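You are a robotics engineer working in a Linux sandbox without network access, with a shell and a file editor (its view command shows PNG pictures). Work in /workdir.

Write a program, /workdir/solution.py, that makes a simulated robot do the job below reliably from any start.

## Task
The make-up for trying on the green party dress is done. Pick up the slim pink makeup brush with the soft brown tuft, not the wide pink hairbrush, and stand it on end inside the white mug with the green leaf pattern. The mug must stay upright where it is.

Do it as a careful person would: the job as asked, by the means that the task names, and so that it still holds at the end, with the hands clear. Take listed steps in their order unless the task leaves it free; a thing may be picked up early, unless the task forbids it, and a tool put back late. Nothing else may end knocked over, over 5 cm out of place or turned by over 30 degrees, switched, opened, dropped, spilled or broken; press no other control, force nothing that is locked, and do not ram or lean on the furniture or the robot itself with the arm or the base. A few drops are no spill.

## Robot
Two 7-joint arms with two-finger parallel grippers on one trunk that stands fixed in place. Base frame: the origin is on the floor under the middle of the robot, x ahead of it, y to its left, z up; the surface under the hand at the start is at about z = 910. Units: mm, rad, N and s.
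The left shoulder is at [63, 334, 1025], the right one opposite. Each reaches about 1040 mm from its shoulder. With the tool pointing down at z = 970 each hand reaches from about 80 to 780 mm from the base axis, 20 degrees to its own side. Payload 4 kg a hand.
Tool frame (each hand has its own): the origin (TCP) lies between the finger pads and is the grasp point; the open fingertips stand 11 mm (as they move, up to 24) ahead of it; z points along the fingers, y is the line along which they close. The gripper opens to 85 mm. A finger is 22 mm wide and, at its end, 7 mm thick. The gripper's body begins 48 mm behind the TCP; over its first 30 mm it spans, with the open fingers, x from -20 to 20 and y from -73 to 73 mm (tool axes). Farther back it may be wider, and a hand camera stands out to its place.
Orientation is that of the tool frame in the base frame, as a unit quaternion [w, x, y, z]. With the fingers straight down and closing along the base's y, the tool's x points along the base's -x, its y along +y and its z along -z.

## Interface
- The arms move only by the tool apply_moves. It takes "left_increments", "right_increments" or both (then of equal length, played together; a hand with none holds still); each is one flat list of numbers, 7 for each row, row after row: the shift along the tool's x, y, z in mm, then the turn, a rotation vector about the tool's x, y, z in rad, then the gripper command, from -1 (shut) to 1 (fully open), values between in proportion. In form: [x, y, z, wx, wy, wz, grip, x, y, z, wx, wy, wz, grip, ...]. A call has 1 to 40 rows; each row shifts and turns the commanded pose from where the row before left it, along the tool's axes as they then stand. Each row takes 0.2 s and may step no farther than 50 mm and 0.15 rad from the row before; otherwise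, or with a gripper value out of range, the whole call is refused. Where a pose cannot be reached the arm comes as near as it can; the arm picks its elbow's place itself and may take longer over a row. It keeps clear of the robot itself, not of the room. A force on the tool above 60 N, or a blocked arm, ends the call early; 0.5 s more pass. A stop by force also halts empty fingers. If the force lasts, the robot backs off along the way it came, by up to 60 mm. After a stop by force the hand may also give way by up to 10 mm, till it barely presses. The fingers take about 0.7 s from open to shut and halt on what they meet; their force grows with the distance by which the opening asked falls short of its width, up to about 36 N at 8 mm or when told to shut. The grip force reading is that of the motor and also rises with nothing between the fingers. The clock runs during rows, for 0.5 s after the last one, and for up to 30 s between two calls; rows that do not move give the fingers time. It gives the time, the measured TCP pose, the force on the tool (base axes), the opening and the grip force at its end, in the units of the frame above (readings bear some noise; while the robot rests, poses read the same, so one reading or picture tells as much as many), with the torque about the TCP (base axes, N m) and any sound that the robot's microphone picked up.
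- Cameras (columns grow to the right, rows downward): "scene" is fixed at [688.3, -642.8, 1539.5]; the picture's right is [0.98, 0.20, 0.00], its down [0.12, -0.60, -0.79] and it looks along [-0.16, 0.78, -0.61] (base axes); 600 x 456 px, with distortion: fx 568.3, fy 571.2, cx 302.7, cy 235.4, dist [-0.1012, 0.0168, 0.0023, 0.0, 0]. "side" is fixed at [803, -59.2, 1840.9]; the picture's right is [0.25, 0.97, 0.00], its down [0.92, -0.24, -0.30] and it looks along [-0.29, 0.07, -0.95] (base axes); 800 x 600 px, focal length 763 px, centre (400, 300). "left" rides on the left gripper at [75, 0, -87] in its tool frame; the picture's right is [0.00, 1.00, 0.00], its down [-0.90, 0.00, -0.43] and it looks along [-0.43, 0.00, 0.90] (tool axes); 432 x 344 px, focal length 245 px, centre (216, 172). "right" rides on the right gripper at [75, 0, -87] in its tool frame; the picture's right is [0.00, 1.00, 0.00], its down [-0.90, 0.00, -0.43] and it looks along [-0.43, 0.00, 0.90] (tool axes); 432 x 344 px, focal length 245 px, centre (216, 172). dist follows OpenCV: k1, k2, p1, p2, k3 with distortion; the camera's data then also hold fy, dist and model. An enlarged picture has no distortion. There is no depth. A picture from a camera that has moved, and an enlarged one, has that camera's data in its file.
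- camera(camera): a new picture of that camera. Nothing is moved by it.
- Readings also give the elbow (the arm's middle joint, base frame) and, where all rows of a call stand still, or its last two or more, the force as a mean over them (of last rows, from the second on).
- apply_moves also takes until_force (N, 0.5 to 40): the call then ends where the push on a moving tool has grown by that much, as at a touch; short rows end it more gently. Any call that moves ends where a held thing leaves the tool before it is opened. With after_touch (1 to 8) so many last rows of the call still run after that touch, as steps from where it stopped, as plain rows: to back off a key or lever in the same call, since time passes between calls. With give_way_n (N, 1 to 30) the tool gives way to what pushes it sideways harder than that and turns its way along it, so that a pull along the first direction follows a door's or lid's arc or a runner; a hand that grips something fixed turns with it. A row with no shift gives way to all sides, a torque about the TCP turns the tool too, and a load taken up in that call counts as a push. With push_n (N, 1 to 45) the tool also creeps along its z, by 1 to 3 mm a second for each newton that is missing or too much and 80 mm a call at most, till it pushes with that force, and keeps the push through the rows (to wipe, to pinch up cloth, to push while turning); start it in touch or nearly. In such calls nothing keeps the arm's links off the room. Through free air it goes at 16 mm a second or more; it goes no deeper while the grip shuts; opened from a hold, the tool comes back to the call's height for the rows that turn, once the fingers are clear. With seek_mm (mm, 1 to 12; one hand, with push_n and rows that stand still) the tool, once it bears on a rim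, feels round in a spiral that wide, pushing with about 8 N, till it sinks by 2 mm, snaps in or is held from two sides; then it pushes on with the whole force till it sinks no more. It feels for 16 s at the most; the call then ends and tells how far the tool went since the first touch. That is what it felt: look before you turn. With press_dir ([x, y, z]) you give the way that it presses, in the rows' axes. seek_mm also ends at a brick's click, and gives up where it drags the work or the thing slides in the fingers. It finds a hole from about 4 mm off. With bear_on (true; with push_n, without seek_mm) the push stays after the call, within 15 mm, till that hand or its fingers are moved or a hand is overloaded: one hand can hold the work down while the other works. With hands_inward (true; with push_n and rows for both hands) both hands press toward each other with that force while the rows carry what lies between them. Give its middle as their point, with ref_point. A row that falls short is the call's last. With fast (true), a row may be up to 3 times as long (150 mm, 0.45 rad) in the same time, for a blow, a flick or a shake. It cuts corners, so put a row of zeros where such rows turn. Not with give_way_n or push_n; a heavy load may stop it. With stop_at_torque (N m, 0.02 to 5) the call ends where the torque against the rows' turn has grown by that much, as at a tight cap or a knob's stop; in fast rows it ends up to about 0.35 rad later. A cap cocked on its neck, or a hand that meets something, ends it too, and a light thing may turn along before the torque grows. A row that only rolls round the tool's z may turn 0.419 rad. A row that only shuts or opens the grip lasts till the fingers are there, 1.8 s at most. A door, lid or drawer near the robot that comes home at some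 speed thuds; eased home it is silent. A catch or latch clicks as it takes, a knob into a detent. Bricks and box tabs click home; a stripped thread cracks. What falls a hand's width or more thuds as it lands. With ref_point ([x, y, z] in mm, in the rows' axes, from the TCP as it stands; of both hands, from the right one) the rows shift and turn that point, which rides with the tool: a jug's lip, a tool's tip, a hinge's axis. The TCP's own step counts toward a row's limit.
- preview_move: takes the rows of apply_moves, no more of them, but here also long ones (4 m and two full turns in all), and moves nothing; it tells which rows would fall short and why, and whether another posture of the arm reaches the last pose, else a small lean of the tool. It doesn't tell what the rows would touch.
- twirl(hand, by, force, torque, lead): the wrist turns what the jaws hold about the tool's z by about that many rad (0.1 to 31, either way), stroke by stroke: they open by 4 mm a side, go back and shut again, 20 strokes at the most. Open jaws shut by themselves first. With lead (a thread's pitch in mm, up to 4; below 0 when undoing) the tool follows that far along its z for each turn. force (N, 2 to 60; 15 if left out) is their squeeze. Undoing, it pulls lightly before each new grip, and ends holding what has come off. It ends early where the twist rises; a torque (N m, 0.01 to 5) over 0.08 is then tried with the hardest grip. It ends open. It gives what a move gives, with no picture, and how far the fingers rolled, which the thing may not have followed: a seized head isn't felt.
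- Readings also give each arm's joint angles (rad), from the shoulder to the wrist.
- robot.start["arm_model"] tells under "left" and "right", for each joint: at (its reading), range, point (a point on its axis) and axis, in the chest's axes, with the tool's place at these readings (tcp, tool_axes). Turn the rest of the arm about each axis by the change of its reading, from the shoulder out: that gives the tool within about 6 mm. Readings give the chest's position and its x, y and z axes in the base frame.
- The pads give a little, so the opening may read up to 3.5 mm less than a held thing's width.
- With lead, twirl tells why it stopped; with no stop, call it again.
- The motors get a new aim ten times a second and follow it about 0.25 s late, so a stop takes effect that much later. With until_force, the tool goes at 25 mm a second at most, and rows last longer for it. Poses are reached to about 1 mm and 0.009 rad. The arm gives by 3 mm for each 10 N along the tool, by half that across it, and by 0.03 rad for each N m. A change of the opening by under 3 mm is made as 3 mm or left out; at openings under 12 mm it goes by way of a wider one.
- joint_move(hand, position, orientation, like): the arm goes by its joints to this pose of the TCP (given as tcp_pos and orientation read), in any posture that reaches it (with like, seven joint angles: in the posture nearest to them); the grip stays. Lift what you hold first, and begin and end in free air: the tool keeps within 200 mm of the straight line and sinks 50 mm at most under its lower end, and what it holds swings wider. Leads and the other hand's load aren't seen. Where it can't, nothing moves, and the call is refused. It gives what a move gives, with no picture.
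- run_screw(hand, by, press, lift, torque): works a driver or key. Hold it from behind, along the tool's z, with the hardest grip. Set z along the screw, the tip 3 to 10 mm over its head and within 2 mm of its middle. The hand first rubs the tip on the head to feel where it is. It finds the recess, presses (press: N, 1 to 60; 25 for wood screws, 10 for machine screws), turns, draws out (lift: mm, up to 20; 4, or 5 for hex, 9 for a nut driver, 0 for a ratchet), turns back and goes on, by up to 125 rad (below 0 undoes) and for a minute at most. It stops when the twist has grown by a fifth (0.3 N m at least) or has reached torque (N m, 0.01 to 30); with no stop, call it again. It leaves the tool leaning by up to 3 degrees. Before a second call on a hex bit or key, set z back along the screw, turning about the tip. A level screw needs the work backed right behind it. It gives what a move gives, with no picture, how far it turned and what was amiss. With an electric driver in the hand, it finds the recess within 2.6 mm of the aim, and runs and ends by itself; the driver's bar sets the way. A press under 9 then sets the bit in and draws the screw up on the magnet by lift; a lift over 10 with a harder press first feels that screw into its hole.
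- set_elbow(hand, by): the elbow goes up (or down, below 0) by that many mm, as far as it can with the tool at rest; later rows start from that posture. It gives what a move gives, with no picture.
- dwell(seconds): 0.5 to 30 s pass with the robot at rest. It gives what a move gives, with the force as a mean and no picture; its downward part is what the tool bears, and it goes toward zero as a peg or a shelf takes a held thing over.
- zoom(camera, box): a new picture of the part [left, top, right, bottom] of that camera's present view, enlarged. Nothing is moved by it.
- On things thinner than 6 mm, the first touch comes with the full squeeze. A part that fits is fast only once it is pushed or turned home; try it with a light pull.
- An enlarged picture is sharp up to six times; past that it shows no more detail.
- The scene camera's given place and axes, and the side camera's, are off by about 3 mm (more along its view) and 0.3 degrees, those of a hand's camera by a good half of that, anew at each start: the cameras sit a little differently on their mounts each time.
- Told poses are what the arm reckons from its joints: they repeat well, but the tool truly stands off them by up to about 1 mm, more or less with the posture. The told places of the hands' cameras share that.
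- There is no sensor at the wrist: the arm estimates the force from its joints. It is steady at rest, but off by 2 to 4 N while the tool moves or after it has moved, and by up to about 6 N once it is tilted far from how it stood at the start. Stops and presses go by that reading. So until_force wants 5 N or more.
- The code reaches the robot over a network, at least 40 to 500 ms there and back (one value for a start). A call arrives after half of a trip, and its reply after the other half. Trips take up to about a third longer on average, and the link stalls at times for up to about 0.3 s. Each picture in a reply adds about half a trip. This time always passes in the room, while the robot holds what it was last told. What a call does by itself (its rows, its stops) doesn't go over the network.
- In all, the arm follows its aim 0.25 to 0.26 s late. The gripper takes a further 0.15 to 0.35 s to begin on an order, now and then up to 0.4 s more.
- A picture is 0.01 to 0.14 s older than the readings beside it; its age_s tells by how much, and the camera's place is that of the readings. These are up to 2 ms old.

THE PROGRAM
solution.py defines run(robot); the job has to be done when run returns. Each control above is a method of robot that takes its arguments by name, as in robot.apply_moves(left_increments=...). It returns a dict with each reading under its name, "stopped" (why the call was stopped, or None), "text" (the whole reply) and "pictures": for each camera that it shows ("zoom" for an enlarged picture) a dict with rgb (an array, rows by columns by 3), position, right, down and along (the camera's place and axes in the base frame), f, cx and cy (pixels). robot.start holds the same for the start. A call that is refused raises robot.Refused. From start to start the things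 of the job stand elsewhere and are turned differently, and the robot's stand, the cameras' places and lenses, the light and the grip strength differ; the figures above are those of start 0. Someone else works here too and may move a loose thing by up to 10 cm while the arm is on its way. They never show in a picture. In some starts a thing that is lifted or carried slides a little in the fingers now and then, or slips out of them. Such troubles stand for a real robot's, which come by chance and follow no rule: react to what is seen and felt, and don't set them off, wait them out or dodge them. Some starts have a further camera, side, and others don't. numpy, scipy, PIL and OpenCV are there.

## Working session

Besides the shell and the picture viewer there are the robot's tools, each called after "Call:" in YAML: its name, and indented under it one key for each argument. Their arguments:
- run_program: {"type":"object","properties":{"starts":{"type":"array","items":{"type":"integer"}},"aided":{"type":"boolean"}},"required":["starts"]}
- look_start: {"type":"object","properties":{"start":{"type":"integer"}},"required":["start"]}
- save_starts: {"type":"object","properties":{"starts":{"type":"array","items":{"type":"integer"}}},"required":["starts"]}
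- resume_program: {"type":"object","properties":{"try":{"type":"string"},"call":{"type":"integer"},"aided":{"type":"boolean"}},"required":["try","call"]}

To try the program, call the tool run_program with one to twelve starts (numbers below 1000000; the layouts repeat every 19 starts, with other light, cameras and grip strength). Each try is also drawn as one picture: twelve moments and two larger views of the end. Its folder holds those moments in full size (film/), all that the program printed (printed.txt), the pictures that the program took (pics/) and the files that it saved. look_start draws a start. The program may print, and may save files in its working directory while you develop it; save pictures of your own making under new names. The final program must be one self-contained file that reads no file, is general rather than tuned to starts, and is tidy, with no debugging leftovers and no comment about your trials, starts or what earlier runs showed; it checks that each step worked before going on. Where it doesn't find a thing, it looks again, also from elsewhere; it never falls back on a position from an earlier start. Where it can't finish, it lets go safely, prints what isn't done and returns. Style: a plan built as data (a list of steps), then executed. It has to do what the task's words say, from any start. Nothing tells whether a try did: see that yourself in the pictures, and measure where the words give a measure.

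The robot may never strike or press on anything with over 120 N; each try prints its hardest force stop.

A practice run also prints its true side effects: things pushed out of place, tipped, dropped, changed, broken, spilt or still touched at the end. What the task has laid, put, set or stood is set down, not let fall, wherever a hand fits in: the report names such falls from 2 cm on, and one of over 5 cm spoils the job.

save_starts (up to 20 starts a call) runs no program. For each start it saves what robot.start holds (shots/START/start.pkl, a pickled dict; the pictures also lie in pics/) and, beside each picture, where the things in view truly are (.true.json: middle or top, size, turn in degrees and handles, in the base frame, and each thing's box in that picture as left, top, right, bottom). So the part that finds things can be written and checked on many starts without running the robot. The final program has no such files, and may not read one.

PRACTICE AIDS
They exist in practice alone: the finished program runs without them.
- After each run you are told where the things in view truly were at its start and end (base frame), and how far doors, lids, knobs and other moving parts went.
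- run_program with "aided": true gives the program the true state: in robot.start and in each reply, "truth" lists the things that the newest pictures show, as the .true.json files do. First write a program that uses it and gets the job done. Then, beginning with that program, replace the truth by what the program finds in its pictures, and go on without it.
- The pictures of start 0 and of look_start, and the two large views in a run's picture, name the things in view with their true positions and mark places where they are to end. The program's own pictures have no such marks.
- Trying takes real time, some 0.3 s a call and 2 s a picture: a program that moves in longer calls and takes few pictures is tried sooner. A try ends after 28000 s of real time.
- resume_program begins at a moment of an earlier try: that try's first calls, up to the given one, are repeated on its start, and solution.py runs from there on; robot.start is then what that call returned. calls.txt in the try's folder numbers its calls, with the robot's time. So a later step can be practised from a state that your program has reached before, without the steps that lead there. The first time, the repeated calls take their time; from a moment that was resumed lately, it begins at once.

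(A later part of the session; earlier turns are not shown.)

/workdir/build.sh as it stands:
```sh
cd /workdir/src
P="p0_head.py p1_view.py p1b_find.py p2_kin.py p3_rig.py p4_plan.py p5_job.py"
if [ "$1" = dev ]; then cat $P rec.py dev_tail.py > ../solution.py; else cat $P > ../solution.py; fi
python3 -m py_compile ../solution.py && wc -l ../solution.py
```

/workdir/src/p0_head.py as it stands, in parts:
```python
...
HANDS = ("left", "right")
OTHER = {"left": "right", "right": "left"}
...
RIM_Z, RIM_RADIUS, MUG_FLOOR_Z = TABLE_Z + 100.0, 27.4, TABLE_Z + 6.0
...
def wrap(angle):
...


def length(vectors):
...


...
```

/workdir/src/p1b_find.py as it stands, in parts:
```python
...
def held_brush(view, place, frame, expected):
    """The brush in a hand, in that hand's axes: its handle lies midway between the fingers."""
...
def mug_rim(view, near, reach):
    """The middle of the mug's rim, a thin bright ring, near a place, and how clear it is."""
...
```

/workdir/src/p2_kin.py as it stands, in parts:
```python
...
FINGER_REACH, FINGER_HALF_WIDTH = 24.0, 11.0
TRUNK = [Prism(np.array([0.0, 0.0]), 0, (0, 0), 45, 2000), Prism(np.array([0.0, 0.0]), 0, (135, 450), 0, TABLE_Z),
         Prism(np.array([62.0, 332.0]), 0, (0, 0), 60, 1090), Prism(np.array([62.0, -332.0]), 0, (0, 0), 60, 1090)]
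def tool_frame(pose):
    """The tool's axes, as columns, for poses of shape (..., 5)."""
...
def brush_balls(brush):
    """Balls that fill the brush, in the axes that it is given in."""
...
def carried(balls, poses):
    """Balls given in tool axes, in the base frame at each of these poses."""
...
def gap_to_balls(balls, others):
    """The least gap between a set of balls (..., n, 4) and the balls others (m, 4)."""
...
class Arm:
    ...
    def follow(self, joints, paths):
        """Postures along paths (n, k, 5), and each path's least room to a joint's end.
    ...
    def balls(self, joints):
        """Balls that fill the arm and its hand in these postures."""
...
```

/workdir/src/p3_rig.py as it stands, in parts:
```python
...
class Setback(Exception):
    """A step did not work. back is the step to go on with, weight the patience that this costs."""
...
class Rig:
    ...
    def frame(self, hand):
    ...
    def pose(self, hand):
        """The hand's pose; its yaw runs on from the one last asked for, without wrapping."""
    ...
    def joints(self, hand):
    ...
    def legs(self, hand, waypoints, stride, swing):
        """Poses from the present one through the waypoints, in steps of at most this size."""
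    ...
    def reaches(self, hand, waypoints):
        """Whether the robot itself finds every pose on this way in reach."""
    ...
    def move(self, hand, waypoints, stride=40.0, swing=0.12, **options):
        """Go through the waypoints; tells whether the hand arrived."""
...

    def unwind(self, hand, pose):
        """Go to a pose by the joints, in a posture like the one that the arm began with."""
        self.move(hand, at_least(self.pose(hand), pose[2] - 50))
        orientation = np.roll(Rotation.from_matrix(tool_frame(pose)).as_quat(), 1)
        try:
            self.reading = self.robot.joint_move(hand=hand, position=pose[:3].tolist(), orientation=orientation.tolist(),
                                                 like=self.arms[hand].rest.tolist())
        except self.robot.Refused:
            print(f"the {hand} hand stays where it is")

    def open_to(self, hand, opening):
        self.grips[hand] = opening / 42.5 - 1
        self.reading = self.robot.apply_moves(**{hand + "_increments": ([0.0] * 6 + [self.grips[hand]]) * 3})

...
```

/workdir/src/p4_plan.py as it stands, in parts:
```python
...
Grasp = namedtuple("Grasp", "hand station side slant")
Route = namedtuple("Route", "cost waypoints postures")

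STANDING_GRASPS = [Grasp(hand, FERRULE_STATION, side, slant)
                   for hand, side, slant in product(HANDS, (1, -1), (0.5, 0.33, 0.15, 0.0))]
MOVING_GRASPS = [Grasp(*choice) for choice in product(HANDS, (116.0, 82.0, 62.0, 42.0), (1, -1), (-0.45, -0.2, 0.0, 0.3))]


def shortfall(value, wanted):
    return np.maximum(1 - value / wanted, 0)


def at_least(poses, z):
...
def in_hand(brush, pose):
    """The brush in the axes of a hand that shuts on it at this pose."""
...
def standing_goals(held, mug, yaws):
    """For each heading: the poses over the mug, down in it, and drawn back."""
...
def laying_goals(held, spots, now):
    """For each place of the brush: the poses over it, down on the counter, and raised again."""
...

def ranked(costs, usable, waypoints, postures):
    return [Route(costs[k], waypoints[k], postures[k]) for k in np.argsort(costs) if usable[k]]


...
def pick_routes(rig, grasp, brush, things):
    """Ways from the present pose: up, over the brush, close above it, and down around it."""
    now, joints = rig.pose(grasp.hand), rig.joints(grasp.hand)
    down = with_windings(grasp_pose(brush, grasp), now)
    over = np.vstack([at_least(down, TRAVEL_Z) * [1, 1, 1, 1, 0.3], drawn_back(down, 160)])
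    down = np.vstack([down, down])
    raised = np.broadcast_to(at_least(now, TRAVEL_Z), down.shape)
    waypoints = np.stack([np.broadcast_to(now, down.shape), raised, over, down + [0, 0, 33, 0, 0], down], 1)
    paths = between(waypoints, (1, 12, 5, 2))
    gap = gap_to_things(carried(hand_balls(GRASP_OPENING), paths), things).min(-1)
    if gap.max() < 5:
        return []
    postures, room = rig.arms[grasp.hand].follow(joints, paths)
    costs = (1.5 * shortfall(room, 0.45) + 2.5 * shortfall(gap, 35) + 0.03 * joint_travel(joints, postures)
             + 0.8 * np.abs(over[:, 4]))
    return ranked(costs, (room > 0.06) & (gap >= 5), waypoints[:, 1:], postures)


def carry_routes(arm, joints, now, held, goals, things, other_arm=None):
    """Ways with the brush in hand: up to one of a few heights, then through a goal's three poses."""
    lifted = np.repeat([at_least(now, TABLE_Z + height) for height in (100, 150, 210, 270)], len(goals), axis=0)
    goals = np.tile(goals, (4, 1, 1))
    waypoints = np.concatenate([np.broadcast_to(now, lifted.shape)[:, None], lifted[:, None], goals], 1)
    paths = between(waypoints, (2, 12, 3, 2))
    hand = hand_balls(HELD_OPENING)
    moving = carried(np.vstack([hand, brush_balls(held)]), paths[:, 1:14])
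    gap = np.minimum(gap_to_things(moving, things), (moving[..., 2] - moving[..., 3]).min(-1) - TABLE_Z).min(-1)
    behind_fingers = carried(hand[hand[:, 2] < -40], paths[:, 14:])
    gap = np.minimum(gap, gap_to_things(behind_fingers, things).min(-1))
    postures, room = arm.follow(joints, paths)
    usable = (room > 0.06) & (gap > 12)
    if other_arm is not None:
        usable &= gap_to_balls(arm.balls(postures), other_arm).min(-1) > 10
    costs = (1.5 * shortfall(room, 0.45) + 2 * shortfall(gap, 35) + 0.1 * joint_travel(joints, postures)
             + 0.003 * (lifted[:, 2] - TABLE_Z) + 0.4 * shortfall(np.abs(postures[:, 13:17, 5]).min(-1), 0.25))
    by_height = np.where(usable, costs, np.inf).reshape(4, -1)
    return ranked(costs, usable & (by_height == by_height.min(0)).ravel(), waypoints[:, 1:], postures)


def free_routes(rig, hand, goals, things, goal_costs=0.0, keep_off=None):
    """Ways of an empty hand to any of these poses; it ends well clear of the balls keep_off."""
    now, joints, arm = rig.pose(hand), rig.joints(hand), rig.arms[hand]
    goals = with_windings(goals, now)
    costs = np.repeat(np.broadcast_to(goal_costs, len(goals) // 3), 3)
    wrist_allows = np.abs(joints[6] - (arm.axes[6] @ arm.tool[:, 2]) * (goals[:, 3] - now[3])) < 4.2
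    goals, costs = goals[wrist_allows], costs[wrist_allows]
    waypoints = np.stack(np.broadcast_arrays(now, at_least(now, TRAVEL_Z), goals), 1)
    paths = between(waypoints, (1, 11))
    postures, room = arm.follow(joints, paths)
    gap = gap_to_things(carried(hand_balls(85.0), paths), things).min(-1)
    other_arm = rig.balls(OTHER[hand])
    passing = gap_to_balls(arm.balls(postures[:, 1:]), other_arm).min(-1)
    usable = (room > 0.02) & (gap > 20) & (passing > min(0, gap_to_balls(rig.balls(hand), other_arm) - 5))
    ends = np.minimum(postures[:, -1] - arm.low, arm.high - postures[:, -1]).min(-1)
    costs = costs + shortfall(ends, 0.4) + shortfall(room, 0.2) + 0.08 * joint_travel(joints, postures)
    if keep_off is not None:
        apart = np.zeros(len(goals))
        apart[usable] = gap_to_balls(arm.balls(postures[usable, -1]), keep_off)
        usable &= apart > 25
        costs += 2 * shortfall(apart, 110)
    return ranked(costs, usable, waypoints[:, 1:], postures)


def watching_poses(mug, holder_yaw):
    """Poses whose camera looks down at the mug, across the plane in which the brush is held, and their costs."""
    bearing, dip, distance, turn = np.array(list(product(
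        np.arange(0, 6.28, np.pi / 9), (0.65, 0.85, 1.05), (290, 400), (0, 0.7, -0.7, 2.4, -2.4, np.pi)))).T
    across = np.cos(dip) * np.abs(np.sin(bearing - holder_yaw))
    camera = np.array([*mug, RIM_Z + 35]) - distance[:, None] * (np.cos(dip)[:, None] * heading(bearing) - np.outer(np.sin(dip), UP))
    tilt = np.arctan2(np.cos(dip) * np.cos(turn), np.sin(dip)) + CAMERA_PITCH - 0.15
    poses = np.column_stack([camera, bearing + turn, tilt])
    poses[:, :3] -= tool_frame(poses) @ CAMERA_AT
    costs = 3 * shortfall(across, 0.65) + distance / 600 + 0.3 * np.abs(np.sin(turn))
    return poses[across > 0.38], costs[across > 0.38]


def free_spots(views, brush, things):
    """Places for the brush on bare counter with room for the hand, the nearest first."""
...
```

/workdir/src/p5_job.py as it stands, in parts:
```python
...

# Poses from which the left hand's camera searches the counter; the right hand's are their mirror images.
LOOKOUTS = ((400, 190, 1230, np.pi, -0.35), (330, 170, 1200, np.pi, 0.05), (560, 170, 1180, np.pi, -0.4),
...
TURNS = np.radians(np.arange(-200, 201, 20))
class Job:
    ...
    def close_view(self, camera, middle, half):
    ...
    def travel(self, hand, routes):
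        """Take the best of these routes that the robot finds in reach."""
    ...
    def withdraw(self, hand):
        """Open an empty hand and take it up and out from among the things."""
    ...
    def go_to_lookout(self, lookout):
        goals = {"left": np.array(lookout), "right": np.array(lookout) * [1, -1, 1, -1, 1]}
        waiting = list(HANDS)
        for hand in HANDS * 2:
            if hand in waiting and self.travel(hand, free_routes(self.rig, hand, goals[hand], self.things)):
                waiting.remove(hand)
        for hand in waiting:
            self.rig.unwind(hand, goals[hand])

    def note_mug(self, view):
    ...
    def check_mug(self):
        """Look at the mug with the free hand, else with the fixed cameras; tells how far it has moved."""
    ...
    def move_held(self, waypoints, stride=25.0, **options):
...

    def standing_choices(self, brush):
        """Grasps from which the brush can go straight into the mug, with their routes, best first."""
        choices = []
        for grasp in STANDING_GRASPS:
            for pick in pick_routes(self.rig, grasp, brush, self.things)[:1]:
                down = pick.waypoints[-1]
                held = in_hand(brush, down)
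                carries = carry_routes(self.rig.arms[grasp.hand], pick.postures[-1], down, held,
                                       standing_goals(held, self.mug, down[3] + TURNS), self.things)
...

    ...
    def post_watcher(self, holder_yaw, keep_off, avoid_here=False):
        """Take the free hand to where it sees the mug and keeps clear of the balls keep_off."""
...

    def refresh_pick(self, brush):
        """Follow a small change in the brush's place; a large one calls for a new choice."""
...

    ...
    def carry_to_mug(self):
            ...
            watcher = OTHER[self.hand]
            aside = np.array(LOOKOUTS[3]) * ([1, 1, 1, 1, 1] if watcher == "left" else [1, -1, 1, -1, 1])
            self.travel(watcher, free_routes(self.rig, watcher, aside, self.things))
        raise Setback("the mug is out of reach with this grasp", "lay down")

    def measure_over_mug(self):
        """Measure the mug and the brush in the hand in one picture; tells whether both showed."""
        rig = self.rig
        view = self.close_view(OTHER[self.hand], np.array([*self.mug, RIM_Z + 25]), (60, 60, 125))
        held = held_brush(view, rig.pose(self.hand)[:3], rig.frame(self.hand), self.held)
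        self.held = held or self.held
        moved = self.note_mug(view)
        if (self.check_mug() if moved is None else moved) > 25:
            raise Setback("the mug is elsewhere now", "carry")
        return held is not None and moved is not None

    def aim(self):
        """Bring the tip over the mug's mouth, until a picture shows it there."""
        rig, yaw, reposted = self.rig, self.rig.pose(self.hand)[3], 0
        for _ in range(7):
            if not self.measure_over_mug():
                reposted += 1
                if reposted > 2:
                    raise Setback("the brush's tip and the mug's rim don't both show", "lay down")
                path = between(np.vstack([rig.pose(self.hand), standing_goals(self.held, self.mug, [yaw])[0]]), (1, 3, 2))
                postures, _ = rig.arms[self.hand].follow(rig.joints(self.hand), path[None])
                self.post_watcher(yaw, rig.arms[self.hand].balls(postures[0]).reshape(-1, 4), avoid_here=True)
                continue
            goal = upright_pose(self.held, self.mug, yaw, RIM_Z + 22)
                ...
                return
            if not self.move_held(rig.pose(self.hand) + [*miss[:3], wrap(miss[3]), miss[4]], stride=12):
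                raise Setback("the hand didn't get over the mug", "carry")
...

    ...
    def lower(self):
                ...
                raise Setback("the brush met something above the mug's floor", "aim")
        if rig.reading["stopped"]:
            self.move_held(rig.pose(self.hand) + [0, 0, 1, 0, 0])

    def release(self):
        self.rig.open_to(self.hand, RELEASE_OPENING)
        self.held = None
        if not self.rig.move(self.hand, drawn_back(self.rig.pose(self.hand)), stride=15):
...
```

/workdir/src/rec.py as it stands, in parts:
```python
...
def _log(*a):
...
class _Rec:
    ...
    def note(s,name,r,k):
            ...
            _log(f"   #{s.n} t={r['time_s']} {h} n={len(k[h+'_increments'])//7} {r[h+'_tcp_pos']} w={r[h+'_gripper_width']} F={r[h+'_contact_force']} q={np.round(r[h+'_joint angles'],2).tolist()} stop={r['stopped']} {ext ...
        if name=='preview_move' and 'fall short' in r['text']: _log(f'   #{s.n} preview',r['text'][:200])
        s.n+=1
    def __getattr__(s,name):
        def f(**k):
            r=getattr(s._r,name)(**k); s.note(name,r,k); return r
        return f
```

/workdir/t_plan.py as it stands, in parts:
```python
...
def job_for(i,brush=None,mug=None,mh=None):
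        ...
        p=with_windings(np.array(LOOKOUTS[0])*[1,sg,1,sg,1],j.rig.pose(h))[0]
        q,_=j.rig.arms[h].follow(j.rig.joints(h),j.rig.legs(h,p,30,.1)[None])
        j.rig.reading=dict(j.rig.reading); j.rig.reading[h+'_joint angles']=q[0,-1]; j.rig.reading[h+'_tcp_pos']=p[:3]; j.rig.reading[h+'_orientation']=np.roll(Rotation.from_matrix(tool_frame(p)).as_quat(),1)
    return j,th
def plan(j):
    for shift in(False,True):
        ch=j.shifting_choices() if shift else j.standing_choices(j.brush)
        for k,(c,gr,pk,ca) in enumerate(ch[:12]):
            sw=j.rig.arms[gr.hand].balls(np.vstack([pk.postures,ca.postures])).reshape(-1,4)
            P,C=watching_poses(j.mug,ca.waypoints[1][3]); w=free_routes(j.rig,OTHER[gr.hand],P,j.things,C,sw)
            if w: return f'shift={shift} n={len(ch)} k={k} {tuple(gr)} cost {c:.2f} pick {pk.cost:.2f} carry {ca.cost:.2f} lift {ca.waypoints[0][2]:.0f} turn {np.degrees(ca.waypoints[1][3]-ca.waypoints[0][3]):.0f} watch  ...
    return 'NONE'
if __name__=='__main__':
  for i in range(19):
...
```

```bash
cd /workdir && python3 - <<'E'
def sub(f,a,b,n=1):
    s=open(f).read(); assert s.count(a)>=1,(f,a); open(f,'w').write(s.replace(a,b))
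f='src/p3_rig.py'
s=open(f).read()
a=s.index('    def unwind'); b=s.index('    def open_to')
s=s[:a]+'''    def unwind(self, hand, pose):
        """Rise, and go to a pose by the joints with the elbow up; tells whether the robot would."""
        if self.pose(hand)[2] < pose[2] - 80:
            self.move(hand, at_least(self.pose(hand), pose[2] - 60))
        orientation = np.roll(Rotation.from_matrix(tool_frame(pose)).as_quat(), 1)
        try:
            self.reading = self.robot.joint_move(hand=hand, position=pose[:3].tolist(),
                                                 orientation=orientation.tolist(), like=ELBOW_UP)
        except self.robot.Refused:
            return False
        return not self.reading["stopped"]

'''+s[b:]
open(f,'w').write(s)
sub('src/p2_kin.py',"TRUNK = [","ELBOW_UP = [0.5, 0.0, 0.0, 1.4, 0.1, 1.5, 2.6]\nTRUNK = [")
f='src/p5_job.py'
sub(f,"""        waiting = list(HANDS)
        for hand in HANDS * 2:
            if hand in waiting and self.travel(hand, free_routes(self.rig, hand, goals[hand], self.things)):
                waiting.remove(hand)
        for hand in waiting:
            self.rig.unwind(hand, goals[hand])
""","""        waiting = sorted(HANDS, key=lambda hand: length(self.rig.pose(hand)[:3] - goals[OTHER[hand]][:3]))
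        for hand in waiting * 2:
            if hand in waiting and (self.rig.unwind(hand, goals[hand]) or
                                    self.travel(hand, free_routes(self.rig, hand, goals[hand], self.things))):
                waiting.remove(hand)
""")
s=open(f).read()
a=s.index('    def measure_over_mug'); b=s.index('    def aim')
s=s[:a]+'''    def measure_over_mug(self):
        """Measure the mug and the brush in the hand in one picture; tells whether some camera showed both."""
        rig = self.rig
        if self.check_mug() > 25:
            raise Setback("the mug is elsewhere now", "carry")
        for camera in (OTHER[self.hand], *self.fixed_cameras):
            view = self.close_view(camera, np.array([*self.mug, RIM_Z + 25]), (60, 60, 125))
            mug, clear = mug_rim(view, self.mug, 20)
            if clear > 0.3:
                if camera in HANDS:
                    self.mug = mug
                view.place[:2] += self.mug - mug
                held = held_brush(view, rig.pose(self.hand)[:3], rig.frame(self.hand), self.held)
                if held:
                    self.held = held
                    return True
        return False

'''+s[b:]
open(f,'w').write(s)
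sub(f,"""        if rig.reading["stopped"]:
            self.move_held(rig.pose(self.hand) + [0, 0, 1, 0, 0])
""","""        if rig.reading["stopped"]:
            self.move_held(rig.pose(self.hand) + [0, 0, 1, 0, 0])
        if self.check_mug() > 18:
            self.move_held(top + [0, 0, 15, 0, 0], stride=15)
            raise Setback("the mug is elsewhere now", "carry")
""")
sub(f,"rig.pose(self.hand) + [*miss[:3], wrap(miss[3]), miss[4]], stride=12","goal, stride=12")
f='src/rec.py'
sub(f,"""            r=getattr(s._r,name)(**k); s.note""","""            try: r=getattr(s._r,name)(**k)
            except s.Refused as e: _log('   refused',name,str(e)[:200]); raise
            s.note""")
sub(f,"        if name=='preview_move'","        if name=='joint_move': _log(f\"   #{s.n} t={r['time_s']} joint {k['hand']} {r[k['hand']+'_tcp_pos']} q={np.round(r[k['hand']+'_joint angles'],2).tolist()} stop={r['stopped']}\")\n        if name=='preview_move'")
sub('t_plan.py',"q,_=j.rig.arms[h].follow(j.rig.joints(h),j.rig.legs(h,p,30,.1)[None])","q,_=j.rig.arms[h].follow(np.array(ELBOW_UP),np.array([[p]*3]))")
E
python3 t_plan.py; sh build.sh dev
```

```text
0 shift=True n=5 k=0 ('left', 82.0, -1, -0.45) cost 3.93 pick 1.32 carry 1.71 lift 1060 turn 0 watch n=49 1.22 [463.5, -266.7, 1177.5, -3.5, -0.5] 2.4s
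1 shift=False n=45 k=1 ('left', 116.0, -1, 0.33) cost 2.24 pick 0.32 carry 1.72 lift 1010 turn 100 watch n=45 1.22 [209.8, -189.7, 1260.5, -2.8, -0.6] 2.3s
2 shift=False n=36 k=0 ('left', 116.0, -1, 0.5) cost 2.12 pick 0.31 carry 1.81 lift 1010 turn 80 watch n=61 0.98 [314.2, -247.6, 1244.0, -3.5, -0.5] 1.9s
3 shift=False n=48 k=0 ('right', 116.0, 1, 0.33) cost 2.64 pick 0.53 carry 1.91 lift 1010 turn 100 watch n=8 1.97 [516.7, 282.8, 1180.1, -0.7, 1.1] 2.1s
4 shift=False n=45 k=0 ('right', 116.0, -1, 0.5) cost 2.49 pick 0.44 carry 2.06 lift 1120 turn -60 watch n=1 3.43 [557.7, 6.3, 1113.5, -1.7, 1.1] 2.1s
5 shift=False n=8 k=0 ('left', 116.0, 1, 0.0) cost 4.26 pick 1.60 carry 2.06 lift 1010 turn 0 watch n=28 1.70 [495.0, -321.2, 1113.5, -5.2, 1.1] 0.7s
6 shift=False n=19 k=0 ('right', 116.0, -1, 0.5) cost 2.92 pick 0.61 carry 2.31 lift 1010 turn -40 watch n=3 3.52 [220.2, 46.0, 1119.9, -0.3, 1.2] 1.4s
7 shift=False n=29 k=0 ('left', 116.0, 1, 0.5) cost 2.19 pick 0.49 carry 1.70 lift 1010 turn -100 watch n=31 1.73 [225.5, -427.3, 1244.0, -3.2, -0.5] 2.1s
8 shift=False n=33 k=0 ('left', 116.0, -1, 0.15) cost 3.02 pick 0.43 carry 2.17 lift 1010 turn 60 watch n=47 0.80 [198.8, -118.7, 1260.5, -2.8, -0.6] 2.1s
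9 shift=False n=20 k=0 ('left', 116.0, -1, 0.33) cost 2.61 pick 0.81 carry 1.59 lift 1010 turn -100 watch n=38 0.79 [233.8, -116.7, 1260.5, -2.8, -0.6] 1.5s
10 shift=False n=21 k=0 ('left', 116.0, -1, 0.15) cost 2.88 pick 0.89 carry 1.56 lift 1060 turn 0 watch n=24 1.80 [520.0, -291.2, 1113.5, -5.2, 1.1] 1.4s
11 shift=False n=30 k=0 ('left', 116.0, 1, 0.5) cost 1.99 pick 0.49 carry 1.50 lift 1010 turn -140 watch n=36 1.90 [56.1, -353.0, 1186.5, -6.3, 1.2] 1.8s
12 shift=False n=28 k=0 ('right', 116.0, 1, 0.0) cost 2.33 pick 0.16 carry 1.57 lift 1120 turn 0 watch n=1 3.36 [545.2, 117.5, 1180.1, -1.0, 1.1] 1.4s
13 shift=False n=23 k=0 ('left', 116.0, 1, 0.5) cost 3.17 pick 0.78 carry 2.39 lift 1010 turn -180 watch n=46 1.45 [74.0, -369.3, 1180.1, -6.6, 1.1] 1.9s
14 shift=False n=41 k=0 ('left', 116.0, -1, 0.33) cost 2.48 pick 0.46 carry 1.81 lift 1010 turn 100 watch n=50 1.05 [92.8, -194.7, 1260.5, -2.8, -0.6] 2.1s
15 shift=False n=48 k=0 ('right', 116.0, 1, 0.5) cost 1.57 pick 0.33 carry 1.24 lift 1010 turn -20 watch n=2 3.27 [665.0, 55.2, 1113.5, -1.0, 1.1] 2.1s
16 shift=False n=32 k=0 ('right', 116.0, 1, 0.33) cost 2.42 pick 0.23 carry 1.98 lift 1060 turn 20 watch n=27 1.65 [477.0, 268.2, 1113.5, -1.0, 1.1] 2.1s
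17 shift=False n=42 k=0 ('left', 116.0, 1, 0.15) cost 2.65 pick 0.50 carry 1.74 lift 1010 turn -100 watch n=9 2.22 [588.7, -281.8, 1180.1, -5.6, 1.1] 2.1s
18 shift=False n=27 k=0 ('left', 116.0, -1, 0.33) cost 2.05 pick 0.40 carry 1.44 lift 1060 turn 0 watch n=32 1.00 [101.8, -110.7, 1260.5, -2.8, -0.6] 1.8s
1199 ../solution.py
```

```bash
cd /workdir && python3 - <<'E'
def sub(f,a,b,n=1):
    s=open(f).read(); assert s.count(a)>=1,(f,a); open(f,'w').write(s.replace(a,b))
f='src/p4_plan.py'
sub(f,'Route = namedtuple("Route", "cost waypoints postures")','Route = namedtuple("Route", "cost waypoints poses postures")\nChoice = namedtuple("Choice", "cost grasp pick carry held")')
sub(f,"""def ranked(costs, usable, waypoints, postures):
    return [Route(costs[k], waypoints[k], postures[k]) for k in np.argsort(costs) if usable[k]]
""","""def ranked(usable, costs, *parts):
    return [Route(costs[k], *(part[k] for part in parts)) for k in np.argsort(costs) if usable[k]]
""")
sub(f,"return ranked(costs, (room > 0.06) & (gap >= 5), waypoints[:, 1:], postures)","return ranked((room > 0.06) & (gap >= 5), costs, waypoints[:, 1:], paths, postures)")
sub(f,"return ranked(costs, usable & (by_height == by_height.min(0)).ravel(), waypoints[:, 1:], postures)","return ranked(usable & (by_height == by_height.min(0)).ravel(), costs, waypoints[:, 1:], paths, postures)")
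sub(f,"return ranked(costs, usable, waypoints[:, 1:], postures)","return ranked(usable, costs, waypoints[:, 1:], paths, postures)")
sub(f,"usable &= gap_to_balls(arm.balls(postures), other_arm).min(-1) > 10","usable &= gap_to_balls(loaded_arm(arm, held, paths, postures), other_arm).min(-1) > 10")
sub(f,'''def carry_routes(''','''def loaded_arm(arm, held, poses, postures):
    """Balls that fill the arm and the brush in its hand."""
    return np.concatenate([arm.balls(postures), carried(brush_balls(held), poses)], -2)


def carry_routes(''')
sub(f,'''def watching_poses(mug, holder_yaw):
    """Poses whose camera looks down at the mug, across the plane in which the brush is held, and their costs."""
''','''def watching_poses(hand, mug, holder_yaw):
    """Poses whose camera sees the mug across the plane in which the brush is held, and their costs.

    The dearest ones only keep the hand out of the way.
    """
''')
sub(f,"""    return poses[across > 0.38], costs[across > 0.38]
""","""    return np.vstack([poses[across > 0.38], mirrored(PARKING, hand)]), np.append(costs[across > 0.38], [5.0] * len(PARKING))
""")
sub(f,'''def shortfall(''','''# Poses of the left hand; the right hand's are their mirror images.
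LOOKOUTS = ((400, 190, 1230, np.pi, -0.35), (330, 170, 1200, np.pi, 0.05), (560, 170, 1180, np.pi, -0.4),
            (400, 400, 1200, np.pi + 0.3, -0.25), (500, 160, 1150, np.pi, 0.0))
PARKING = ((400, 450, 1250, np.pi + 0.3, -0.25), (250, 680, 1250, np.pi + 1.0, -0.25))


def mirrored(poses, hand):
    return np.array(poses, float) * ([1, 1, 1, 1, 1] if hand == "left" else [1, -1, 1, -1, 1])


def shortfall(''')
sub(f,"product(HANDS, (116.0, 82.0, 62.0, 42.0), (1, -1), (-0.45, -0.2, 0.0, 0.3))]\n\n\n","product(HANDS, (116.0, 82.0, 62.0, 42.0), (1, -1), (-0.45, -0.2, 0.0, 0.3))]\n\n")
f='src/p5_job.py'
s=open(f).read()
a=s.index('# Poses from which'); b=s.index('TURNS =')
s=s[:a]+s[b:]
a=s.index('    def standing_choices'); b=s.index('    def refresh_pick')
s=s[:a]+'''    def choices(self, grasps, goals, awkwardness):
        """These grasps with their routes to the brush and on to the goals, best first."""
        choices = []
        for grasp in grasps:
            for pick in pick_routes(self.rig, grasp, self.brush, self.things)[:1]:
                down = pick.waypoints[-1]
                held = in_hand(self.brush, down)
                carries = carry_routes(self.rig.arms[grasp.hand], pick.postures[-1], down, held, goals(held, down), self.things)
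                choices += [Choice(pick.cost + carry.cost + awkwardness(grasp), grasp, pick, carry, held) for carry in carries[:4]]
        return sorted(choices, key=lambda choice: choice.cost)

    def standing_choices(self):
        """Ways to take the brush straight to the mug."""
        return self.choices([grasp for grasp in STANDING_GRASPS if grasp not in self.rejected],
                            lambda held, down: standing_goals(held, self.mug, down[3] + TURNS),
                            lambda grasp: 1.2 * (0.5 - grasp.slant))

    def shifting_choices(self):
        """Ways to move the brush to a more open place first."""
        spots = free_spots(self.hand_views, self.brush, self.things)[:12]
        return self.choices([grasp for grasp in MOVING_GRASPS if spots and grasp not in self.rejected],
                            lambda held, down: laying_goals(held, spots, down),
                            lambda grasp: abs(grasp.station - 100) / 40 + abs(grasp.slant))

    def watching_routes(self, hand, holder_yaw, keep_off, avoid_here=False):
        """Ways of the free hand to where it sees the mug and stays clear of the balls keep_off."""
        poses, costs = watching_poses(hand, self.mug, holder_yaw)
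        costs += 10 * avoid_here * shortfall(length(poses[:, :3] - self.rig.pose(hand)[:3]), 160)
        return free_routes(self.rig, hand, poses, self.things, costs, keep_off.reshape(-1, 4))

    def with_watchers(self, choices):
        """Some unlike choices, each with the free hand's routes to its post, best first."""
        pairs, kinds = [], set()
        for choice in choices:
            grasp, yaw = choice.grasp, choice.carry.waypoints[1][3]
            kind = grasp.hand, grasp.side, round(wrap(yaw) / 0.4)
            if kind not in kinds and len(kinds) < 8:
                kinds.add(kind)
                swept = [loaded_arm(self.rig.arms[grasp.hand], choice.held, route.poses, route.postures)
                         for route in (choice.pick, choice.carry)]
                routes = self.watching_routes(OTHER[grasp.hand], yaw, np.vstack(swept))
                pairs += [(choice, routes)] if routes else []
        return sorted(pairs, key=lambda pair: pair[0].cost + 0.5 * pair[1][0].cost)

    def choose(self):
        """Settle on a hand and a grasp, and post the other hand where its camera sees the mug."""
        for hand in HANDS:
            self.withdraw(hand)
        for self.must_shift in (False, True):
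            choices = self.shifting_choices() if self.must_shift else self.standing_choices()
            for (_, self.grasp, self.pick, self.carry, _), routes in self.with_watchers(choices):
                if self.travel(OTHER[self.hand], routes):
                    if self.rig.reaches(self.hand, np.vstack([self.pick.waypoints, self.carry.waypoints])):
                        return
                    self.rejected.add(self.grasp)
                    raise Setback("the planned way is out of reach", "choose")
        self.rejected.clear()
        raise Setback("no way to take the brush was found", weight=6)

'''+s[b:]
open(f,'w').write(s)
sub(f,"""        goals = {"left": np.array(lookout), "right": np.array(lookout) * [1, -1, 1, -1, 1]}
""","""        goals = {hand: mirrored(lookout, hand) for hand in HANDS}
""")
sub(f,"""            aside = np.array(LOOKOUTS[3]) * ([1, 1, 1, 1, 1] if watcher == "left" else [1, -1, 1, -1, 1])
            self.travel(watcher, free_routes(self.rig, watcher, aside, self.things))
""","""            self.travel(watcher, free_routes(self.rig, watcher, mirrored(PARKING, watcher), self.things))
""")
sub(f,"""                self.post_watcher(yaw, rig.arms[self.hand].balls(postures[0]).reshape(-1, 4), avoid_here=True)
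""","""                swept = loaded_arm(rig.arms[self.hand], self.held, path, postures[0])
                self.travel(OTHER[self.hand], self.watching_routes(OTHER[self.hand], yaw, swept, avoid_here=True))
""")
s=open('t_plan.py').read()
a=s.index('def plan(j)'); b=s.index("if __name__")
s=s[:a]+'''def plan(j):
    for shift in(False,True):
        ch=j.shifting_choices() if shift else j.standing_choices()
        for (c,gr,pk,ca,_),w in j.with_watchers(ch):
            return f'shift={shift} n={len(ch)} {tuple(gr)} cost {c:.2f} pick {pk.cost:.2f} carry {ca.cost:.2f} lift {ca.waypoints[0][2]:.0f} turn {np.degrees(ca.waypoints[1][3]-ca.waypoints[0][3]):.0f} watch n={len(w)} {w[0].cost:.2f} {w[0].waypoints[-1].round(1).tolist()}'
    return 'NONE'
'''+s[b:]
open('t_plan.py','w').write(s)
E
python3 t_plan.py; sh build.sh dev
```

```text
0 shift=True n=20 ('left', 82.0, -1, -0.45) cost 3.93 pick 1.32 carry 1.71 lift 1060 turn 0 watch n=49 1.22 [463.5, -266.7, 1177.5, -3.5, -0.5] 2.8s
1 shift=False n=56 ('left', 116.0, -1, 0.33) cost 2.24 pick 0.32 carry 1.72 lift 1010 turn 100 watch n=45 1.22 [209.8, -189.7, 1260.5, -2.8, -0.6] 3.6s
2 shift=False n=45 ('left', 116.0, -1, 0.5) cost 2.12 pick 0.31 carry 1.81 lift 1010 turn 80 watch n=61 0.98 [314.2, -247.6, 1244.0, -3.5, -0.5] 3.5s
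3 shift=False n=62 ('right', 116.0, 1, 0.33) cost 2.64 pick 0.53 carry 1.91 lift 1010 turn 100 watch n=8 1.97 [516.7, 282.8, 1180.1, -0.7, 1.1] 3.6s
4 shift=False n=55 ('left', 116.0, -1, 0.33) cost 2.63 pick 0.53 carry 1.90 lift 1010 turn 100 watch n=50 0.79 [193.8, -171.7, 1260.5, -2.8, -0.6] 3.6s
5 shift=False n=10 ('left', 116.0, 1, 0.0) cost 4.26 pick 1.60 carry 2.06 lift 1010 turn 0 watch n=28 1.70 [495.0, -321.2, 1113.5, -5.2, 1.1] 2.3s
6 shift=False n=24 ('left', 116.0, 1, 0.5) cost 3.43 pick 0.96 carry 2.46 lift 1010 turn 120 watch n=58 0.84 [190.8, -84.7, 1260.5, -2.8, -0.6] 3.0s
7 shift=False n=34 ('left', 116.0, 1, 0.5) cost 2.19 pick 0.49 carry 1.70 lift 1010 turn -100 watch n=31 1.73 [225.5, -427.3, 1244.0, -3.2, -0.5] 3.7s
8 shift=False n=40 ('left', 116.0, -1, 0.15) cost 3.02 pick 0.43 carry 2.17 lift 1010 turn 60 watch n=47 0.80 [198.8, -118.7, 1260.5, -2.8, -0.6] 3.7s
9 shift=False n=24 ('left', 116.0, -1, 0.33) cost 2.61 pick 0.81 carry 1.59 lift 1010 turn -100 watch n=38 0.79 [233.8, -116.7, 1260.5, -2.8, -0.6] 2.9s
10 shift=False n=27 ('left', 116.0, -1, 0.15) cost 2.94 pick 0.89 carry 1.62 lift 1060 turn -100 watch n=61 0.77 [264.8, -170.7, 1260.5, -2.8, -0.6] 3.0s
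11 shift=False n=35 ('left', 116.0, 1, 0.5) cost 1.99 pick 0.49 carry 1.50 lift 1010 turn -140 watch n=36 1.90 [56.1, -353.0, 1186.5, -6.3, 1.2] 3.4s
12 shift=False n=34 ('right', 116.0, 1, 0.0) cost 2.33 pick 0.16 carry 1.57 lift 1120 turn 0 watch n=1 3.36 [545.2, 117.5, 1180.1, -1.0, 1.1] 2.9s
13 shift=False n=26 ('left', 116.0, 1, 0.5) cost 3.17 pick 0.78 carry 2.39 lift 1010 turn -180 watch n=46 1.45 [74.0, -369.3, 1180.1, -6.6, 1.1] 3.4s
14 shift=False n=46 ('left', 116.0, -1, 0.33) cost 2.48 pick 0.46 carry 1.81 lift 1010 turn 100 watch n=50 1.05 [92.8, -194.7, 1260.5, -2.8, -0.6] 3.8s
15 shift=False n=63 ('right', 116.0, 1, 0.5) cost 1.64 pick 0.33 carry 1.31 lift 1010 turn 0 watch n=3 2.79 [665.0, 55.2, 1113.5, -1.0, 1.1] 4.0s
16 shift=False n=38 ('right', 116.0, 1, 0.33) cost 2.42 pick 0.23 carry 1.98 lift 1060 turn 20 watch n=27 1.65 [477.0, 268.2, 1113.5, -1.0, 1.1] 4.1s
17 shift=False n=56 ('left', 116.0, 1, 0.0) cost 2.80 pick 0.33 carry 1.87 lift 1060 turn -180 watch n=24 1.79 [474.5, -204.3, 1244.0, -3.2, -0.5] 4.2s
18 shift=False n=31 ('left', 116.0, -1, 0.33) cost 2.05 pick 0.40 carry 1.44 lift 1060 turn 0 watch n=32 1.00 [101.8, -110.7, 1260.5, -2.8, -0.6] 3.8s
1227 ../solution.py
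```

Call:
run_program:
  starts: [0,3,5,6,11,12]
  aided: true

```text
start 0: the program ran to its end; ended at 106 s after 76 calls; force stops 0; side effects: none; picture: runs/008_start0/film.png
truly, at the start (base frame, mm): makeup brush middle [774.0, 104.0, 926.0], turned -24.0 degrees; leaf mug top [582.0, -147.0, 916.0], turned -15.0 degrees; delivery note middle [470.0, 220.0, 911.0], its own corners [[411.0, 278.0, 910.0], [392.0, 190.0, 910.0], [529.0, 161.0, 910.0], [548.0, 249.0, 910.0]], 100% lying open; leaf-pattern mug middle [599.0, -152.0, 960.0], turned -15.0 degrees; cutlery chest top drawer middle [491.0, 2.0, 770.0], slid to 0.0 (shut 0.0, open 400.0); wide steel dish middle [610.0, -370.0, 930.0], turned 180.0 degrees
truly, at the end (base frame, mm): makeup brush middle [590.0, -151.0, 1000.0], turned -7.0 degrees; leaf mug top [582.0, -147.0, 916.0], turned -15.0 degrees; leaf-pattern mug middle [599.0, -152.0, 960.0], turned -15.0 degrees; wide steel dish middle [610.0, -370.0, 930.0], turned 180.0 degrees; gift box lid middle [800.0, -40.0, 1007.0], turned -165.0 degrees; gift box middle [800.0, -40.0, 958.0], turned -165.0 degrees; delivery note middle [470.0, 220.0, 911.0], its own corners [[411.0, 278.0, 910.0], [392.0, 190.0, 910.0], [529.0, 161.0, 910.0], [548.0, 249.0, 910.0]], 100% lying open
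truly, parts that move: cutlery chest top drawer slides from 0 (shut) to 400 (open) mm: 0 at the start, 0 to 0 on the way, 0 at the end
lay down: the brush left the fingers
Done: the makeup brush stands in the leaf mug.

start 3: the program ran to its end; ended at 58 s after 46 calls; force stops 0; side effects: none; picture: runs/008_start3/film.png
truly, at the start (base frame, mm): makeup brush middle [369.0, -67.0, 926.0], turned -112.0 degrees; leaf mug top [540.0, -4.0, 916.0], turned 63.0 degrees; leaf-pattern mug middle [548.0, 12.0, 960.0], turned 63.0 degrees; delivery note middle [370.0, 270.0, 911.0], its own corners [[311.0, 328.0, 910.0], [292.0, 240.0, 910.0], [429.0, 211.0, 910.0], [448.0, 299.0, 910.0]], 100% lying open; wide steel dish middle [510.0, -320.0, 930.0], turned 180.0 degrees; gift box lid middle [700.0, 10.0, 1007.0], turned -165.0 degrees; gift box middle [700.0, 10.0, 958.0], turned -165.0 degrees; cutlery chest top drawer middle [391.0, 52.0, 770.0], slid to 0.0 (shut 0.0, open 400.0)
truly, at the end (base frame, mm): makeup brush middle [548.0, -7.0, 1000.0], turned -8.0 degrees; leaf mug top [540.0, -4.0, 916.0], turned 63.0 degrees; leaf-pattern mug middle [548.0, 12.0, 960.0], turned 63.0 degrees; gift box lid middle [700.0, 10.0, 1007.0], turned -165.0 degrees; gift box middle [700.0, 10.0, 958.0], turned -165.0 degrees; delivery note middle [370.0, 270.0, 911.0], its own corners [[311.0, 328.0, 910.0], [292.0, 240.0, 910.0], [429.0, 211.0, 910.0], [448.0, 299.0, 910.0]], 100% lying open; cutlery chest top drawer middle [391.0, 52.0, 770.0], slid to 0.0 (shut 0.0, open 400.0); wide steel dish middle [510.0, -320.0, 930.0], turned 180.0 degrees
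truly, parts that move: cutlery chest top drawer slides from 0 (shut) to 400 (open) mm: 0 at the start, 0 to 0 on the way, 0 at the end
Done: the makeup brush stands in the leaf mug.

start 5: the program ran to its end; ended at 609 s after 453 calls; force stops 0; side effects: none; picture: runs/008_start5/film.png
truly, at the start (base frame, mm): makeup brush middle [306.0, -55.0, 926.0], turned -4.0 degrees; leaf mug top [434.0, -130.0, 916.0], turned 169.0 degrees; delivery note middle [370.0, 270.0, 911.0], its own corners [[311.0, 328.0, 910.0], [292.0, 240.0, 910.0], [429.0, 211.0, 910.0], [448.0, 299.0, 910.0]], 100% lying open; leaf-pattern mug middle [416.0, -127.0, 960.0], turned 169.0 degrees; gift box lid middle [700.0, 10.0, 1007.0], turned -165.0 degrees; gift box middle [700.0, 10.0, 958.0], turned -165.0 degrees; cutlery chest top drawer middle [391.0, 52.0, 770.0], slid to 0.0 (shut 0.0, open 400.0); wide steel dish middle [510.0, -320.0, 930.0], turned 180.0 degrees
truly, at the end (base frame, mm): makeup brush middle [306.0, -55.0, 926.0], turned -4.0 degrees; leaf mug top [434.0, -130.0, 916.0], turned 169.0 degrees; wide steel dish middle [510.0, -320.0, 930.0], turned 180.0 degrees; leaf-pattern mug middle [416.0, -127.0, 960.0], turned 169.0 degrees; cutlery chest top drawer middle [391.0, 52.0, 770.0], slid to 0.0 (shut 0.0, open 400.0); delivery note middle [370.0, 270.0, 911.0], its own corners [[311.0, 328.0, 910.0], [292.0, 240.0, 910.0], [429.0, 211.0, 910.0], [448.0, 299.0, 910.0]], 100% lying open; gift box lid middle [700.0, 10.0, 1007.0], turned -165.0 degrees; gift box middle [700.0, 10.0, 958.0], turned -165.0 degrees
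truly, parts that move: cutlery chest top drawer slides from 0 (shut) to 400 (open) mm: 0 at the start, 0 to 0 on the way, 0 at the end
approach: the brush isn't where it was
approach: the brush isn't where it was
approach: the brush isn't where it was
approach: the brush isn't where it was
approach: the brush isn't where it was
approach: the brush isn't where it was
approach: the brush isn't where it was
approach: the brush isn't where it was
approach: the brush isn't where it was
approach: the brush isn't where it was
approach: the brush isn't where it was
approach: the brush isn't where it was
approach: the brush isn't where it was
approach: the brush isn't where it was
approach: the brush isn't where it was
approach: the brush isn't where it was
approach: the brush isn't where it was
approach: the brush isn't where it was
approach: the brush isn't where it was
approach: the brush isn't where it was
approach: the brush isn't where it was
approach: the brush isn't where it was
approach: the brush isn't where it was
approach: the brush isn't where it was
Not done: the makeup brush doesn't stand in the leaf mug (approach: the brush isn't where it was).

start 6: the program ran to its end; ended at 85 s after 72 calls; force stops 0; side effects: none; picture: runs/008_start6/film.png
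truly, at the start (base frame, mm): makeup brush middle [592.0, 97.0, 926.0], turned 159.0 degrees; leaf mug top [385.0, -14.0, 916.0], turned -113.0 degrees; leaf-pattern mug middle [378.0, -31.0, 960.0], turned -113.0 degrees; delivery note middle [470.0, 270.0, 911.0], its own corners [[411.0, 328.0, 910.0], [392.0, 240.0, 910.0], [529.0, 211.0, 910.0], [548.0, 299.0, 910.0]], 100% lying open; wide steel dish middle [610.0, -320.0, 930.0], turned 180.0 degrees; gift box lid middle [800.0, 10.0, 1007.0], turned -165.0 degrees; cutlery chest top drawer middle [491.0, 52.0, 770.0], slid to 0.0 (shut 0.0, open 400.0); gift box middle [800.0, 10.0, 958.0], turned -165.0 degrees
truly, at the end (base frame, mm): makeup brush middle [387.0, -22.0, 1000.0], turned -72.0 degrees; leaf mug top [385.0, -14.0, 916.0], turned -113.0 degrees; leaf-pattern mug middle [378.0, -31.0, 960.0], turned -113.0 degrees; delivery note middle [470.0, 270.0, 911.0], its own corners [[411.0, 328.0, 910.0], [392.0, 240.0, 910.0], [529.0, 211.0, 910.0], [548.0, 299.0, 910.0]], 100% lying open; cutlery chest top drawer middle [491.0, 52.0, 770.0], slid to 0.0 (shut 0.0, open 400.0); gift box lid middle [800.0, 10.0, 1007.0], turned -165.0 degrees
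truly, parts that move: cutlery chest top drawer slides from 0 (shut) to 400 (open) mm: 0 at the start, 0 to 0 on the way, 0 at the end; cutlery chest middle drawer slides from 0 (shut) to 400 (open) mm: 0 at the start, 0 to 0 on the way, 0 at the end
take: the brush isn't where it was
Done: the makeup brush stands in the leaf mug.

start 11: the program ran to its end; ended at 71 s after 46 calls; force stops 0; side effects: none; picture: runs/008_start11/film.png
truly, at the start (base frame, mm): makeup brush middle [408.0, 56.0, 926.0], turned 85.0 degrees; leaf mug top [319.0, -353.0, 916.0], turned 177.0 degrees; gift box lid middle [700.0, -40.0, 1007.0], turned -165.0 degrees; gift box middle [700.0, -40.0, 958.0], turned -165.0 degrees; wide steel dish middle [510.0, -370.0, 930.0], turned 180.0 degrees; leaf-pattern mug middle [301.0, -352.0, 960.0], turned 177.0 degrees; delivery note middle [370.0, 220.0, 911.0], its own corners [[311.0, 278.0, 910.0], [292.0, 190.0, 910.0], [429.0, 161.0, 910.0], [448.0, 249.0, 910.0]], 100% lying open; cutlery chest top drawer middle [391.0, 2.0, 770.0], slid to 0.0 (shut 0.0, open 400.0)
truly, at the end (base frame, mm): makeup brush middle [324.0, -359.0, 999.0], turned -52.0 degrees; leaf mug top [319.0, -353.0, 916.0], turned 177.0 degrees; leaf-pattern mug middle [301.0, -352.0, 960.0], turned 177.0 degrees; wide steel dish middle [510.0, -370.0, 930.0], turned 180.0 degrees
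truly, parts that move: cutlery chest top drawer slides from 0 (shut) to 400 (open) mm: 0 at the start, 0 to 0 on the way, 0 at the end; cutlery chest middle drawer slides from 0 (shut) to 400 (open) mm: 0 at the start, 0 to 0 on the way, 0 at the end
Done: the makeup brush stands in the leaf mug.

start 12: the program ran to its end; ended at 59 s after 46 calls; force stops 0; side effects: none; picture: runs/008_start12/film.png
truly, at the start (base frame, mm): makeup brush middle [404.0, -9.0, 926.0], turned -36.0 degrees; leaf mug top [469.0, -160.0, 916.0], turned 42.0 degrees; delivery note middle [370.0, 220.0, 911.0], its own corners [[311.0, 278.0, 910.0], [292.0, 190.0, 910.0], [429.0, 161.0, 910.0], [448.0, 249.0, 910.0]], 100% lying open; gift box lid middle [700.0, -40.0, 1007.0], turned -165.0 degrees; leaf-pattern mug middle [482.0, -148.0, 960.0], turned 42.0 degrees; gift box middle [700.0, -40.0, 958.0], turned -165.0 degrees; cutlery chest top drawer middle [391.0, 2.0, 770.0], slid to 0.0 (shut 0.0, open 400.0); wide steel dish middle [510.0, -370.0, 930.0], turned 180.0 degrees
truly, at the end (base frame, mm): makeup brush middle [474.0, -169.0, 999.0], turned -30.0 degrees; leaf mug top [469.0, -160.0, 916.0], turned 42.0 degrees; leaf-pattern mug middle [482.0, -148.0, 960.0], turned 42.0 degrees; gift box lid middle [700.0, -40.0, 1007.0], turned -165.0 degrees; cutlery chest top drawer middle [391.0, 2.0, 770.0], slid to 0.0 (shut 0.0, open 400.0); gift box middle [700.0, -40.0, 958.0], turned -165.0 degrees; delivery note middle [370.0, 220.0, 911.0], its own corners [[311.0, 278.0, 910.0], [292.0, 190.0, 910.0], [429.0, 161.0, 910.0], [448.0, 249.0, 910.0]], 100% lying open; wide steel dish middle [510.0, -370.0, 930.0], turned 180.0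 degrees
truly, parts that move: cutlery chest top drawer slides from 0 (shut) to 400 (open) mm: 0 at the start, 0 to 0 on the way, 0 at the end
Done: the makeup brush stands in the leaf mug.
```

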